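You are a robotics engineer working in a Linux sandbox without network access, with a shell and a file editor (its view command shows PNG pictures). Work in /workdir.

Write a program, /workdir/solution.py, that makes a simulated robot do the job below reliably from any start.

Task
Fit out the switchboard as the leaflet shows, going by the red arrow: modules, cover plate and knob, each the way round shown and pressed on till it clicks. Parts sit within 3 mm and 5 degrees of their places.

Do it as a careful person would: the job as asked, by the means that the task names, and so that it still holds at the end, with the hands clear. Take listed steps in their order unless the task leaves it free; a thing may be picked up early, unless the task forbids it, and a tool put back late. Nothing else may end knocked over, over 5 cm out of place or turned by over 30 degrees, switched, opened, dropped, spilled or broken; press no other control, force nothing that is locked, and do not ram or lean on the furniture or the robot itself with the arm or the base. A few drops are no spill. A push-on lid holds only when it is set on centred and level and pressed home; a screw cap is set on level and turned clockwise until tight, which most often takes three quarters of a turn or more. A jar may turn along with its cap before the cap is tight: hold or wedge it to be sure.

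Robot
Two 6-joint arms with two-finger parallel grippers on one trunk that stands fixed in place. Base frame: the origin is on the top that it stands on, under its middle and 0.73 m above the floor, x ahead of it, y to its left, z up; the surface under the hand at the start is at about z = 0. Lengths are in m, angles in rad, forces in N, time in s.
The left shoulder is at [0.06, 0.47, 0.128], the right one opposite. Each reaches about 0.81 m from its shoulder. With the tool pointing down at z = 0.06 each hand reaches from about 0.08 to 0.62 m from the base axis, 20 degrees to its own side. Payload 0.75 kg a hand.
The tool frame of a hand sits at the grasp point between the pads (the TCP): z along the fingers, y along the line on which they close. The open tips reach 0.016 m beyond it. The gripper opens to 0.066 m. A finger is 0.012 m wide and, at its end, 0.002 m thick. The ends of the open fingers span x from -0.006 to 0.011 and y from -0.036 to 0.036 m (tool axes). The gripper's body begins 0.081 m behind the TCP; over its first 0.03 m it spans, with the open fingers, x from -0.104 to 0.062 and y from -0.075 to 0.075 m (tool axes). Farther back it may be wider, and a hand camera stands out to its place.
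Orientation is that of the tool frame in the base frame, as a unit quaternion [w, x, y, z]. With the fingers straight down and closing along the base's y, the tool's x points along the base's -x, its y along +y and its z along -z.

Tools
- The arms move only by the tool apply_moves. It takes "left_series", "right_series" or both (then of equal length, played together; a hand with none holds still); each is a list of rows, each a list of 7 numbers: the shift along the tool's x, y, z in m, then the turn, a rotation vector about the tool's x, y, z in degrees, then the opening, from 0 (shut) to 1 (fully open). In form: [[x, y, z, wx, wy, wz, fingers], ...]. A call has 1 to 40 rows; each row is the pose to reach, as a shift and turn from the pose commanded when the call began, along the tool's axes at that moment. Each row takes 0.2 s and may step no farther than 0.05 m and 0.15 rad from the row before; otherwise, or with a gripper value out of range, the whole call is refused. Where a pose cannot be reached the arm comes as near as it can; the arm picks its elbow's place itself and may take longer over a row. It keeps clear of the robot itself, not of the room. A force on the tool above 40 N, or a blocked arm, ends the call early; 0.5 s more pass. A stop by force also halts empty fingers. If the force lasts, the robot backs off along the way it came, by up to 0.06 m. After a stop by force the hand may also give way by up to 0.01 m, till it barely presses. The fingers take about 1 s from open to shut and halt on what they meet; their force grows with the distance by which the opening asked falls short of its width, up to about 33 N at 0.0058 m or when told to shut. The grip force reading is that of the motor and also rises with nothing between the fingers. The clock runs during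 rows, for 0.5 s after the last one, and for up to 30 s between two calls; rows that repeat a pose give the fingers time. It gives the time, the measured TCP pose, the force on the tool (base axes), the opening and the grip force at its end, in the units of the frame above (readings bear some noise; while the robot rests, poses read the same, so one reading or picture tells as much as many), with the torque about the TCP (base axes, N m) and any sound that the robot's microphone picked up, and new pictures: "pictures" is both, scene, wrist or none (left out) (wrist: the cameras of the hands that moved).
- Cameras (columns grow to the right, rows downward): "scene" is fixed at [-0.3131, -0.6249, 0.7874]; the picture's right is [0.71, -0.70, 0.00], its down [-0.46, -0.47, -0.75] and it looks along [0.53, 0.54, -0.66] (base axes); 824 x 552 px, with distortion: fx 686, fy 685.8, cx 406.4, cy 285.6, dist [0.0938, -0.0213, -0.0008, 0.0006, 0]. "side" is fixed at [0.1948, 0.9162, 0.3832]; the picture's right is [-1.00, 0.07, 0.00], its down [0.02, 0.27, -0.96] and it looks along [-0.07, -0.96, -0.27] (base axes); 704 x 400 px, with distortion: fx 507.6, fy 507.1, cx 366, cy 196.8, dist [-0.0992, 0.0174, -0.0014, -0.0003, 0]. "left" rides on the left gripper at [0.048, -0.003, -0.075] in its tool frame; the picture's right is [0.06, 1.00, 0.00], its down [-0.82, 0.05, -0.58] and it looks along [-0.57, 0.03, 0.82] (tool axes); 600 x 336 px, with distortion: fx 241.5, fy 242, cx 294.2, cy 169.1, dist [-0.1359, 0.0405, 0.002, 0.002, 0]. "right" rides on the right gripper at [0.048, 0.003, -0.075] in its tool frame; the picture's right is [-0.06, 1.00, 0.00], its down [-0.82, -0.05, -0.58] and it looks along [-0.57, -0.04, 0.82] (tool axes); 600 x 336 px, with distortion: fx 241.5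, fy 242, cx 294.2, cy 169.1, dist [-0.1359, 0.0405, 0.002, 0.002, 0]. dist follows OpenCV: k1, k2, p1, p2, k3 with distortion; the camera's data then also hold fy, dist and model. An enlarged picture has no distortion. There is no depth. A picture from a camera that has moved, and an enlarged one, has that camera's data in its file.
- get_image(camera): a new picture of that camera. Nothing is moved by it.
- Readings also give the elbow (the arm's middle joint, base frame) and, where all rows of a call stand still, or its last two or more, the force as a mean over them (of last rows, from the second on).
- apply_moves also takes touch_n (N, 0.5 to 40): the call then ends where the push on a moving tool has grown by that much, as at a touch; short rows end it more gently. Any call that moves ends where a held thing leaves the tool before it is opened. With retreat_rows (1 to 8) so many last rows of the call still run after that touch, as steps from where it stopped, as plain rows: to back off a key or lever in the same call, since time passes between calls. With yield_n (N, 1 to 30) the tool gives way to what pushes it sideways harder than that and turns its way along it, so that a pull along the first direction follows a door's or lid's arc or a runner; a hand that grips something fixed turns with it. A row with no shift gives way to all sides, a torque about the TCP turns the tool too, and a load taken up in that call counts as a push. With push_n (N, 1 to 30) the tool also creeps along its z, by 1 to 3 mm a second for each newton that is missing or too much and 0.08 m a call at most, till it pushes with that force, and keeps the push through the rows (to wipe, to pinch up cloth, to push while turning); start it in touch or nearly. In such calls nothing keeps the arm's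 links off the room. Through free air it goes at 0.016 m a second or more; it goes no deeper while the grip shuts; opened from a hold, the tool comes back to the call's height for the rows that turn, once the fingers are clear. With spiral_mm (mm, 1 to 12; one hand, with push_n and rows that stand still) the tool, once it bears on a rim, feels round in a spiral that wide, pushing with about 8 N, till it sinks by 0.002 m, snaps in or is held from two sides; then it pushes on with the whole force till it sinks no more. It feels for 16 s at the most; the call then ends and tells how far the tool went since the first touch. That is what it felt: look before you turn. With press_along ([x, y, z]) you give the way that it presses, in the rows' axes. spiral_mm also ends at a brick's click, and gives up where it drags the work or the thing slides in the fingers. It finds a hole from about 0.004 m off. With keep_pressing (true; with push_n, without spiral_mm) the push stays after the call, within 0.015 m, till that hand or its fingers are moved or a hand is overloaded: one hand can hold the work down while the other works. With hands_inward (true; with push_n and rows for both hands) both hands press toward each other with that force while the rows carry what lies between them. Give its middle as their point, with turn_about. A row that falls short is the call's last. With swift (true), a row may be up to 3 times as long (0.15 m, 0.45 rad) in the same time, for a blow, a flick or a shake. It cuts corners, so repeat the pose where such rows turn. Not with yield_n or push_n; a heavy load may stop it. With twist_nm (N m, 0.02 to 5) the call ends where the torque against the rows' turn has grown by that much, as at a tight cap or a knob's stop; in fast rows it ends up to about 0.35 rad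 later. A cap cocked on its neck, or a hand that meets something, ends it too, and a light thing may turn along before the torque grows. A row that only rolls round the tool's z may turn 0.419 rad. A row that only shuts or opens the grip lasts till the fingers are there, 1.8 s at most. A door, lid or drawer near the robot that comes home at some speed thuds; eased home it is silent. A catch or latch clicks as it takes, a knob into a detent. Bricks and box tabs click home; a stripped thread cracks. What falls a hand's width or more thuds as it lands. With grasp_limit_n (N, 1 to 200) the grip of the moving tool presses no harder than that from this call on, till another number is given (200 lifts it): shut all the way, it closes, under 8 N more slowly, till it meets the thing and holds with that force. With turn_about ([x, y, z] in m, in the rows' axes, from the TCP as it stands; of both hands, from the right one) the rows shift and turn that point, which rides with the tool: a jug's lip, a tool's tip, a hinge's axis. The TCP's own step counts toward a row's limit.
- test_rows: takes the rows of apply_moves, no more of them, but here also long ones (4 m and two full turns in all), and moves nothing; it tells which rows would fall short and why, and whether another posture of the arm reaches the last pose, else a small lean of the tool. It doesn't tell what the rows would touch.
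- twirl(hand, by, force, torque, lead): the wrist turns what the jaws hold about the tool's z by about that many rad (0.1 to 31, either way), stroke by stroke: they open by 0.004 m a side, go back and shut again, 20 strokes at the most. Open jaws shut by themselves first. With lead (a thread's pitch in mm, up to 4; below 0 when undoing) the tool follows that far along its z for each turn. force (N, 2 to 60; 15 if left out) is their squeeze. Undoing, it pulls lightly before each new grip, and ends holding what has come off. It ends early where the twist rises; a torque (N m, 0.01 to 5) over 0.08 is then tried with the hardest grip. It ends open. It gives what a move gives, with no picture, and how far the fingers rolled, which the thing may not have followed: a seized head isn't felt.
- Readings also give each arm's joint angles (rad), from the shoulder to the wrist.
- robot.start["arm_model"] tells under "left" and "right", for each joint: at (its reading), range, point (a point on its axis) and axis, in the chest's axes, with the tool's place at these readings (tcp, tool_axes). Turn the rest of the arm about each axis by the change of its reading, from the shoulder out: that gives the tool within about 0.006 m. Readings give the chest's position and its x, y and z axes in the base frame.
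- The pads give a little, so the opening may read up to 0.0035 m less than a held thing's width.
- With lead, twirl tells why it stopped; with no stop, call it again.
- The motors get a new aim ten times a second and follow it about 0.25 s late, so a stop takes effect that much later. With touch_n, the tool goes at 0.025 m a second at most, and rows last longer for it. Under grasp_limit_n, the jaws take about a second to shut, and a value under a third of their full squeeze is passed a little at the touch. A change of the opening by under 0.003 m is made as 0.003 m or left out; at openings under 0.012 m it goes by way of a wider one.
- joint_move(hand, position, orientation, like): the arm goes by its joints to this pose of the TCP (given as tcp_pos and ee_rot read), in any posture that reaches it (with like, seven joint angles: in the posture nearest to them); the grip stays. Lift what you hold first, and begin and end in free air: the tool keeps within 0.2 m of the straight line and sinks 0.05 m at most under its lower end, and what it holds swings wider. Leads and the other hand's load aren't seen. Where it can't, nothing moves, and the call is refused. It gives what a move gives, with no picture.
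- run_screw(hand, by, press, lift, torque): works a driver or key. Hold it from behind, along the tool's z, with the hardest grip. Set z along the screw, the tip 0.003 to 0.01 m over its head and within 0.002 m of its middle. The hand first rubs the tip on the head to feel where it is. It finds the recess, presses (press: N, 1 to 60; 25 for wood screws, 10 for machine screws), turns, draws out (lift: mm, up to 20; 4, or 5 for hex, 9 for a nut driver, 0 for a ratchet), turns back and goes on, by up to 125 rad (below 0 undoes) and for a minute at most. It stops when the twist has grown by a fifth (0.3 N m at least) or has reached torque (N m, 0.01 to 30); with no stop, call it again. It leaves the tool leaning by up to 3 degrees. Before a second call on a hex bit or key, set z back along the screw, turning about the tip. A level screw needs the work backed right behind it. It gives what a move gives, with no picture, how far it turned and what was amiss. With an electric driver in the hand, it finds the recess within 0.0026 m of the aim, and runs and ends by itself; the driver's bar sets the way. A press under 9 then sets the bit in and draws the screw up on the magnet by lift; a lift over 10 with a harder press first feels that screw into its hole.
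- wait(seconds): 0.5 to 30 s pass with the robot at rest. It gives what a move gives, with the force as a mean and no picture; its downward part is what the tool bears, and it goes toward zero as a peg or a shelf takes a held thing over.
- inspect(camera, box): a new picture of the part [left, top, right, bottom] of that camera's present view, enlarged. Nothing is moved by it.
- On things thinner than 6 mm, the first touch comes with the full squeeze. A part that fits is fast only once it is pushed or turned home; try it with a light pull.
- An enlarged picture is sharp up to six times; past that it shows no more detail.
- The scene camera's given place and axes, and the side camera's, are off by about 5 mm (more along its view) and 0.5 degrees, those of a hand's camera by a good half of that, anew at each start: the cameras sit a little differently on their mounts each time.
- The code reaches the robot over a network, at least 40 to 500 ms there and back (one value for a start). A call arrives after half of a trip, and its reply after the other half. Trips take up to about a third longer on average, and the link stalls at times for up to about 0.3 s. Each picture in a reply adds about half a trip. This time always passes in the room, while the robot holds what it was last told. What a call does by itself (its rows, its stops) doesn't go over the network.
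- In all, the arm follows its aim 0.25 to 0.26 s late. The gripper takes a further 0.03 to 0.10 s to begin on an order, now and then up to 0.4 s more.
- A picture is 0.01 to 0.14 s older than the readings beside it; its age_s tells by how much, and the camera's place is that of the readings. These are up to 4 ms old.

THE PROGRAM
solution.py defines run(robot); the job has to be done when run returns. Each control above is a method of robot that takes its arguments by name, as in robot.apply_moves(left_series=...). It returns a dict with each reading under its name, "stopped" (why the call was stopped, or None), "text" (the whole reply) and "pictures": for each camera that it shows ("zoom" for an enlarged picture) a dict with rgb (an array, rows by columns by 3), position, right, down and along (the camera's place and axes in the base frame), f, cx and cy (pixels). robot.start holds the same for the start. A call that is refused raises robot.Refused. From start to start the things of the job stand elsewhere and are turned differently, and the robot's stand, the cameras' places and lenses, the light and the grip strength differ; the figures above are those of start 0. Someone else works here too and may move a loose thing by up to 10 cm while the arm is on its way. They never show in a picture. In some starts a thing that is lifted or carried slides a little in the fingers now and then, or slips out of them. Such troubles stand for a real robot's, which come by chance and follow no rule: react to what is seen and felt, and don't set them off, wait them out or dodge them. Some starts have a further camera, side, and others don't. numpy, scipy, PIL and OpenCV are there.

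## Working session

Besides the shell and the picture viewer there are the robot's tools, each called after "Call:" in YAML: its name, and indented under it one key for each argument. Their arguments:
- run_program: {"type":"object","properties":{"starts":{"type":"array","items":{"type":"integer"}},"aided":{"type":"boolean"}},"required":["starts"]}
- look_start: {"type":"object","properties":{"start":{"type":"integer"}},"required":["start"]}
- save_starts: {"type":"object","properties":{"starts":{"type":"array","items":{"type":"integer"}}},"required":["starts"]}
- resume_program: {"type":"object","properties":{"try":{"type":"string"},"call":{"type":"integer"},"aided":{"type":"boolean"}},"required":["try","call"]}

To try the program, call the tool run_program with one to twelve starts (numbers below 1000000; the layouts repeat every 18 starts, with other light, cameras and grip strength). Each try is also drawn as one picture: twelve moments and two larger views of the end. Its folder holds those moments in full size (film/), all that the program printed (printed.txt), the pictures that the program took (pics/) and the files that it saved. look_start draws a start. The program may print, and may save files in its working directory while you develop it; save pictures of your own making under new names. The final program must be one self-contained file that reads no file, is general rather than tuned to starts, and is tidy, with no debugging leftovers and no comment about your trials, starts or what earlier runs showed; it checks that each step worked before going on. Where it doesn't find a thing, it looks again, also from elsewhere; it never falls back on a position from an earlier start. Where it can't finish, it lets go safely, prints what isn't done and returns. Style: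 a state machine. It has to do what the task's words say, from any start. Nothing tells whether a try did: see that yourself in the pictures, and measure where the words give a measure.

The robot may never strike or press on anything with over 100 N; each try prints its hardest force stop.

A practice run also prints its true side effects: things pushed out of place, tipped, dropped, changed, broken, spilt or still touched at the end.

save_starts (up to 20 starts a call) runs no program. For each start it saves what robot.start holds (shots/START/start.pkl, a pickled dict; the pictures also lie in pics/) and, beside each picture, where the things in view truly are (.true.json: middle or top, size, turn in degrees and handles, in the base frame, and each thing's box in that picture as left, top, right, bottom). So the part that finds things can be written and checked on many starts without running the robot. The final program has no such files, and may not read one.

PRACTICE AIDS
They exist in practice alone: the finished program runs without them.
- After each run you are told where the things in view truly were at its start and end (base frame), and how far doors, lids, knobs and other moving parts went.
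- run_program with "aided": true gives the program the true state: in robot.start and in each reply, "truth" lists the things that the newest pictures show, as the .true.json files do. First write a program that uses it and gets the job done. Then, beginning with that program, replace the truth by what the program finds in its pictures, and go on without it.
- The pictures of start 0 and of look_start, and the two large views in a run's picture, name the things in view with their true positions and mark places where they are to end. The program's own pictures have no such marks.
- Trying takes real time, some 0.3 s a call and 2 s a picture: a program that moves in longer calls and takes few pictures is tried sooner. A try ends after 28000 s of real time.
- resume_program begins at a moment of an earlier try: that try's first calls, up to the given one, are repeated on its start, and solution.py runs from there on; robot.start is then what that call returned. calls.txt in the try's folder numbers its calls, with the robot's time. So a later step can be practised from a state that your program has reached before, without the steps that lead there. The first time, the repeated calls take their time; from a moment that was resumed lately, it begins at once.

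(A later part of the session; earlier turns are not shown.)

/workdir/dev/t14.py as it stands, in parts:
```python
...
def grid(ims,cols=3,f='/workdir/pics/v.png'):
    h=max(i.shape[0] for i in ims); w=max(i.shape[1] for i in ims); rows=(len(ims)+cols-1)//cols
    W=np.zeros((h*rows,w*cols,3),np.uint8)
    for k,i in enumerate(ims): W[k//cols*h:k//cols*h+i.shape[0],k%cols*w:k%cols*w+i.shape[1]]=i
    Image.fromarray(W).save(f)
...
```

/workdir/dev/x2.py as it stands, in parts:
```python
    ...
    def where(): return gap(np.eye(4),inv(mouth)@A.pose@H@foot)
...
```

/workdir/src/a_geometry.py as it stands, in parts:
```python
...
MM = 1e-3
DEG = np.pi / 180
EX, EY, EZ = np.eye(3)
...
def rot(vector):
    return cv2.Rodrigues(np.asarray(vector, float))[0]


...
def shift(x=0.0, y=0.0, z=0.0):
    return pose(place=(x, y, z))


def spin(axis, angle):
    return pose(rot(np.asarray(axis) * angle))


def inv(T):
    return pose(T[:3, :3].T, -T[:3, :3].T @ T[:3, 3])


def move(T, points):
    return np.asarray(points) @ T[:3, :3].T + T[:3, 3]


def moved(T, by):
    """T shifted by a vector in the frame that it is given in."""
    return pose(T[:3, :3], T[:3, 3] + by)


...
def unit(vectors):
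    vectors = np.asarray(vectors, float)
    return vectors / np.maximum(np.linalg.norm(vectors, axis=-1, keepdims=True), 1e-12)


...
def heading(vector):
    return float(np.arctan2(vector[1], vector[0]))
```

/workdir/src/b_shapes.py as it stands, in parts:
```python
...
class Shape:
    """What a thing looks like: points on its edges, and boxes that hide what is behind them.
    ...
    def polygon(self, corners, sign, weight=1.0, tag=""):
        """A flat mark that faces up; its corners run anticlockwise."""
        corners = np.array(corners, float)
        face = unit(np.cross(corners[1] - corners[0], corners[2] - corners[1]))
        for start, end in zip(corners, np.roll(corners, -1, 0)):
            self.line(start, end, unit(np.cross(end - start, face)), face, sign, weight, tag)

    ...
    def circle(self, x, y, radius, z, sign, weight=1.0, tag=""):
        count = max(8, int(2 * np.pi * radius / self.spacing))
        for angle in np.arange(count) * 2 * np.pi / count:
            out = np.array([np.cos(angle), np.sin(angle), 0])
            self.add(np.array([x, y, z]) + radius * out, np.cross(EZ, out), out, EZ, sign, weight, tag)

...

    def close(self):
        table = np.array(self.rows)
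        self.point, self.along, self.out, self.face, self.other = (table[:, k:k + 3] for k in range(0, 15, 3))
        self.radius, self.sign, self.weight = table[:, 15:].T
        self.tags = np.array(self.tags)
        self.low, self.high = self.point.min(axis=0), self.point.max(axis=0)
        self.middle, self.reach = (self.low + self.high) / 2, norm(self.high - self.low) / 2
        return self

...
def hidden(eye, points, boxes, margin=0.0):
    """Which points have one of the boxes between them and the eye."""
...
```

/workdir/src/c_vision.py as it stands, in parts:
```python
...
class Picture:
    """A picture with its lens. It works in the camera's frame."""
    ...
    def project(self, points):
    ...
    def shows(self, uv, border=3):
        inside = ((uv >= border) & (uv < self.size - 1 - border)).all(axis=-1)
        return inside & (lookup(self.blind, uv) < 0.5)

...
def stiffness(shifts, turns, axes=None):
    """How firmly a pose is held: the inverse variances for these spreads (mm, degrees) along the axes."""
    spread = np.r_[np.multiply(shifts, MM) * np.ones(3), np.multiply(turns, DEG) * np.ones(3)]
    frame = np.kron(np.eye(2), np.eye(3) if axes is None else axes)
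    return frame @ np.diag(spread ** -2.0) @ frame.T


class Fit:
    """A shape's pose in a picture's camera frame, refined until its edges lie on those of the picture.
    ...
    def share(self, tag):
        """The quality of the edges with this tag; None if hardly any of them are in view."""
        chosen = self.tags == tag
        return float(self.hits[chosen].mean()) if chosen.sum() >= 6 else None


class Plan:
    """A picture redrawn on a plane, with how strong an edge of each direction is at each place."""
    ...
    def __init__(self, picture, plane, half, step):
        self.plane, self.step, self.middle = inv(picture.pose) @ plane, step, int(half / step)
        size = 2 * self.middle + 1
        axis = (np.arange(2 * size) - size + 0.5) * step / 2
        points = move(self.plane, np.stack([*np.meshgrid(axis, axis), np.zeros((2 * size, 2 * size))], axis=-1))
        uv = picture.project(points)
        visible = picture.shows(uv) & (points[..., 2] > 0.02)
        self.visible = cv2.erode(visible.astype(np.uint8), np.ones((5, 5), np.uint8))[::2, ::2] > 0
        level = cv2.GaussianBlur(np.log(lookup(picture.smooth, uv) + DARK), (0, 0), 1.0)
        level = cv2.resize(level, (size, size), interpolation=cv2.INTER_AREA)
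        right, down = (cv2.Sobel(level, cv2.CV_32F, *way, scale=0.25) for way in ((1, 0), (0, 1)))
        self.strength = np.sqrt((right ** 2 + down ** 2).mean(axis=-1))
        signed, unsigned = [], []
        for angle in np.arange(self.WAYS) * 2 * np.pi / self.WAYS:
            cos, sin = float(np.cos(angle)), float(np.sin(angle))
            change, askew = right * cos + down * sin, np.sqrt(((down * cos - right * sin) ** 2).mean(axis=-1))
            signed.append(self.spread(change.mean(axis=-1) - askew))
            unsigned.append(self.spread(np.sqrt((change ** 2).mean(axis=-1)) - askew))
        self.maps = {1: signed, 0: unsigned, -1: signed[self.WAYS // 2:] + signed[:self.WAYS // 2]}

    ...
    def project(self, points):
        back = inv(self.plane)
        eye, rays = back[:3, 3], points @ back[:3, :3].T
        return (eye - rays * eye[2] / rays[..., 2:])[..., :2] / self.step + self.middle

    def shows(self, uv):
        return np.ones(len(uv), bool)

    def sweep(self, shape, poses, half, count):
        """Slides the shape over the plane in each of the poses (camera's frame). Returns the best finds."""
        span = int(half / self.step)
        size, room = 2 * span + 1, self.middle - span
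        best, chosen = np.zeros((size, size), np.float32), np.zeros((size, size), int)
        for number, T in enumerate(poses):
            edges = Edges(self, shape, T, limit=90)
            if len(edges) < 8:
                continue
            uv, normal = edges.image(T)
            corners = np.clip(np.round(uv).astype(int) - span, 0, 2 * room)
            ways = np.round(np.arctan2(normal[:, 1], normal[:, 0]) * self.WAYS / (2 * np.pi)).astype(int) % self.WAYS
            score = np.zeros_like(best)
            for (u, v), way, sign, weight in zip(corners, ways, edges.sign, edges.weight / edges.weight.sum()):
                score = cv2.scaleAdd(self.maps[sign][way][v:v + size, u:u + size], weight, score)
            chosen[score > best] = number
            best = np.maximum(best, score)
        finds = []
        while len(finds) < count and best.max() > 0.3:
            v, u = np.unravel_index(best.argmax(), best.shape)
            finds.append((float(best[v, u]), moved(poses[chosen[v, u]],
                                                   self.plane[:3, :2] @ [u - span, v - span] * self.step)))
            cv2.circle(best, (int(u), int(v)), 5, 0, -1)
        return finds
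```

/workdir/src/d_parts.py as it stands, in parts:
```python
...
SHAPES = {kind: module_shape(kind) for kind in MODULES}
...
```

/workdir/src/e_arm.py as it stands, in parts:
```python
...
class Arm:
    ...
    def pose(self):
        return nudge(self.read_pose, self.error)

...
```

```bash
cd /workdir; cat > src/f_search.py <<'E'


# ------------------------------------------------------------------ search

SETTLE = (3, 2, 1.5, 1, 0.7, 0.5)
UPRIGHT = (np.eye(4),)
TIPPED = tuple(spin(EY, angle * DEG) for angle in (85, 100, 115))
TUMBLED = (spin(EX, 85 * DEG), spin(EX, np.pi))
LOOKALIKES = dict(switch=2, regulator=4, socket=4, knob=18, base=2)


def resting(shape, T, place):
    """The pose of a shape that is turned like T and rests on a place."""
    return moved(T, place - move(T, shape.middle) * [1, 1, 0] - EZ * move(T, shape.point)[:, 2].min())


def upright(T):
    return T[2, 2] > 0.9


def plausible(picture, kind, fit):
    """Whether a fit shows that kind of part, and that way round."""
    if fit.seen < 0.6 or fit.quality < 0.55:
        return False
    if kind in ("plate", "base"):
        return fit.quality > 0.65 and fit.seen > 0.7
    if not upright(picture.pose @ fit.pose):
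        return kind == "knob" or head_shows(picture, kind, fit.pose)
    if kind != "blank":
        return (fit.share("mark") or 0) > 0.55
    top = move(fit.pose, np.mgrid[-7:8:2, -18:19:2, 0:1].reshape(3, -1).T * MM)
    colours = picture.colours(top)
    levels, tint = colours.mean(axis=1) + 10, colours.mean(axis=0) + 10
    return picture.shows(picture.project(top)).all() and levels.min() > 0.68 * levels.max() and (
        tint.min() > 0.7 * tint.max())


def head_shows(picture, kind, T):
    """Whether a fallen module has a black body and, unless it is the charger, a lighter head."""
    shape, eye, levels = SHAPES[kind], inv(T)[:3, 3], []
    for low, high in shape.boxes[:2]:
        shares = np.mgrid[-1:2, -1:2, -1:2].reshape(3, -1).T
        shares = np.concatenate([np.where(axis, np.sign(eye - low), 0.6 * shares) for axis in np.eye(3)])
        points = (low + high) / 2 + shares * (high - low) / 2
        points = move(T, points[~hidden(eye, points, shape.boxes)])
        points = points[picture.shows(picture.project(points))]
        if len(points) < 5:
            return False
        levels.append(np.median(picture.colours(points), axis=0) + 10)
    head, body = levels
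    return body.min() > 0.7 * body.max() and head.min() > 0.55 * head.max() and (
        kind == "charger" or head.mean() > 1.4 * body.mean())


def search(picture, kind, place, half, rests=UPRIGHT, count=3, taken=(), others=()):
    """The poses of such parts that rest within half of a place and not at the taken points, best first."""
    shape, camera = SHAPES[kind], inv(picture.pose)
    step = 1.5 * MM if shape.reach < 0.05 else 3 * MM
    yaws = np.linspace(0, 2 * np.pi, 4 * max(8, int(0.5 * min(shape.reach, 0.11) / step)), endpoint=False)
    top = resting(shape, np.eye(4), place)[2, 3]
    plan = Plan(picture, shift(place[0], place[1], top), half + 1.6 * shape.reach, step)
    others = [(other, camera @ T) for other, T in others]
    lookalikes = LOOKALIKES.get(kind, 1)
    fits = []
    for rest in rests:
        poses = [camera @ resting(shape, spin(EZ, yaw) @ rest, place) for yaw in yaws]
        hold = stiffness((8, 8, 4), 2, camera[:3, :3]) if upright(rest) else stiffness(5, 10)
        for T in plan.sweep(shape, poses, half, count, [move(camera, point) for point in taken]):
            fit = Fit(picture, shape, T, hold, SETTLE, others, 200)
            if fit.quality > 0.4:
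                fits.append(max((Fit(picture, shape, fit.pose @ spin(EZ, k * 2 * np.pi / lookalikes), hold,
                                     SETTLE[2:], others, 200) for k in range(lookalikes)),
                                key=lambda fit: fit.quality))
    fits.sort(key=lambda fit: -fit.quality)
    return [(fit.quality, picture.pose @ fit.pose) for fit in fits if plausible(picture, kind, fit)]


def find_again(picture, shape, T, half, others=()):
    """The best fit of a shape that lies within half of its pose T, across the line of sight."""
    camera = inv(picture.pose)
    T, others = camera @ T, [(other, camera @ place) for other, place in others]
    hold = stiffness(6, 3)
    best = Fit(picture, shape, T, hold, SETTLE, others)
    if best.quality > 0.8 or not half:
        return best
    middle = move(T, shape.middle)
    facing = pose(rot(np.cross(EZ, unit(middle))), middle)
    step = 1.2 * MM if shape.reach < 0.05 else 2.5 * MM
    plan = Plan(picture, picture.pose @ facing, half + 1.6 * shape.reach, step)
    poses = [T @ spin(EZ, k * 2 * step / shape.reach) for k in range(-3, 4)]
    fits = [Fit(picture, shape, found, hold, SETTLE, others) for found in plan.sweep(shape, poses, half, 3)]
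    return max([best] + fits, key=lambda fit: fit.quality)
E
python3 - <<'E'
s=open('/workdir/src/c_vision.py').read()
s=s.replace('''    def sweep(self, shape, poses, half, count):
        """Slides the shape over the plane in each of the poses (camera's frame). Returns the best finds."""''','''    def sweep(self, shape, poses, half, count, taken=()):
        """Slides the shape over the plane in each of the poses (camera's frame). Returns the best finds."""''')
a=s.index("        finds = []\n")
s=s[:a]+'''        for point in taken:
            u, v = self.project(point) - room
            cv2.circle(best, (int(u), int(v)), int(15 * MM / self.step), 0, -1)
        finds = []
        while len(finds) < count and best.max() > 0.3:
            v, u = np.unravel_index(best.argmax(), best.shape)
            finds.append(moved(poses[chosen[v, u]], self.plane[:3, :2] @ [u - span, v - span] * self.step))
            cv2.circle(best, (int(u), int(v)), 5, 0, -1)
        return finds
'''
s=s.replace("        self.strength = np.sqrt((right ** 2 + down ** 2).mean(axis=-1))\n","")
s=s.replace('''        self.plane, self.step, self.middle = inv(picture.pose) @ plane, step, int(half / step)''','''        self.plane, self.step, self.middle = inv(picture.pose) @ plane, step, int(half / step)''')
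open('/workdir/src/c_vision.py','w').write(s)
s=open('/workdir/src/b_shapes.py').read()
s=s.replace('''    def close(self):''','''    def join(self, other, place):
        """Takes in another shape, with its origin at a place (in m)."""
        self.rows += [[*(row[:3] + place), *row[3:]] for row in other.rows]
        self.tags = list(self.tags) + list(other.tags)
        self.boxes += [box + place for box in other.boxes]
        return self.close()

    def close(self):''')
open('/workdir/src/b_shapes.py','w').write(s)
E
cat > dev/t15.py <<'E'
from t14 import *
import json
def leaflet_shape():
    shape = Shape(8.0)
    shape.polygon([(-210,0,0),(210,0,0),(210,147,265),(-210,147,265)],0)
    return shape.close()
ims=[];crops=[]
for s in range(18):
    d=pickle.load(open(f'/workdir/shots/{s}/start.pkl','rb')); p=Picture(d['pictures']['scene']); t0=time.time()
    r=search(p,'base',np.array([0.25,0,0.003]),0.25,count=3)
    B=r[0][1]; t1=time.time()-t0
    B0=pose(rot(EZ*heading(B[:3,0])),(0.184,0.005,0.0595)); 
    p.pose=B0@inv(B)@p.pose
    L=leaflet_shape(); plan=Plan(p,B0@shift(0,0.2,-0.0595)@spin(EX,61*DEG),0.5,0.004); cam=inv(p.pose)
    fits=[Fit(p,L,T,stiffness((20,20,3),(1,1,3),cam[:3,:3]),(10,7,5,4,3)) for y in (0.16,0.18,0.2,0.22,0.24) for T in plan.sweep(L,[cam@B0@shift(0,y,-0.0595)],0.08,1)]
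    f=max(fits,key=lambda f:f.quality); W=p.pose@f.pose
    print(s,'base q%.2f'%r[0][0],len(r),B[:3,3]/MM,'yaw %.1f'%(heading(B[:3,0])/DEG),'tilt %.1f'%(np.arccos(B[2,2])/DEG),'%.1fs'%t1,'leaflet q%.2f'%f.quality,W[:3,3]/MM,'%.1f'%(heading(W[:3,0])/DEG))
    g=np.stack(np.meshgrid(np.linspace(-.21,.21,420),np.linspace(.303,0,303)),-1)
    im=p.colours(move(f.pose@spin(EX,61*DEG),np.concatenate([g,0*g[...,:1]],-1)))
    crops.append(np.clip(im*200/np.median(im),0,255).astype(np.uint8)[30:,:][::1])
grid([cv2.resize(c,(300,195),interpolation=cv2.INTER_AREA) for c in crops],5)
E
cd dev; python3 t15.py
```

```text
0 base q0.81 1 [186.48  16.5   58.09] yaw -90.2 tilt 0.9 0.7s leaflet q0.95 [387.19   0.19   5.67] -89.5
1 base q0.87 1 [192.2    1.95  58.82] yaw -88.8 tilt 0.0 1.2s leaflet q0.98 [385.14   3.12   4.7 ] -89.9
2 base q0.85 1 [183.63   8.98  57.11] yaw -90.0 tilt 0.3 1.2s leaflet q0.98 [392.49  60.79  -2.44] -89.9
3 base q0.87 1 [172.59   8.71  56.51] yaw -89.9 tilt 1.0 1.2s leaflet q0.95 [388.69  18.81   4.39] -88.8
4 base q0.80 1 [183.62   9.56  60.11] yaw -89.5 tilt 0.1 0.7s leaflet q0.96 [386.27   1.47   5.  ] -88.6
5 base q0.85 1 [193.24  -4.6   56.99] yaw -90.2 tilt 0.3 0.6s leaflet q0.88 [393.61  -1.17  -0.49] -92.5
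6 base q0.87 1 [188.34  -0.69  59.12] yaw -90.4 tilt 0.3 0.6s leaflet q0.99 [385.88  -1.54   5.06] -89.9
7 base q0.79 1 [207.08   3.58  57.83] yaw -90.5 tilt 0.6 0.9s leaflet q0.99 [386.72  -1.11   6.9 ] -89.9
8 base q0.75 1 [187.71   5.53  57.52] yaw -90.2 tilt 0.9 0.6s leaflet q0.93 [397.21  -7.28  -1.14] -90.1
9 base q0.77 1 [192.49  19.51  59.99] yaw -89.9 tilt 0.3 0.7s leaflet q0.98 [385.02  -1.38   8.61] -89.2
10 base q0.73 1 [189.95  10.09  60.23] yaw -90.1 tilt 0.3 0.7s leaflet q0.77 [382.48  -2.74   9.63] -90.3
11 base q0.85 1 [176.16  13.18  60.63] yaw -89.5 tilt 0.7 0.6s leaflet q0.99 [384.74  -0.87   6.5 ] -88.9
12 base q0.87 1 [182.97   7.35  55.43] yaw -89.9 tilt 1.1 0.5s leaflet q0.83 [386.96  -1.67   1.83] -90.1
13 base q0.72 1 [172.06  20.61  60.82] yaw -89.9 tilt 0.5 0.8s leaflet q0.65 [371.31 -47.9   18.7 ] -88.9
14 base q0.76 1 [180.98 -11.68  57.9 ] yaw -90.1 tilt 1.5 0.6s leaflet q0.98 [392.69   4.19  -0.86] -90.3
15 base q0.83 1 [179.24  -9.82  58.29] yaw -90.4 tilt 1.0 0.6s leaflet q0.98 [391.87  25.51   5.23] -89.5
16 base q0.77 1 [173.15  21.29  55.29] yaw -89.8 tilt 1.3 0.6s leaflet q0.93 [401.26  22.26  -4.72] -90.8
17 base q0.89 1 [182.37   9.52  54.96] yaw -89.9 tilt 0.7 0.9s leaflet q0.97 [395.88  -7.45  -2.  ] -91.2
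```

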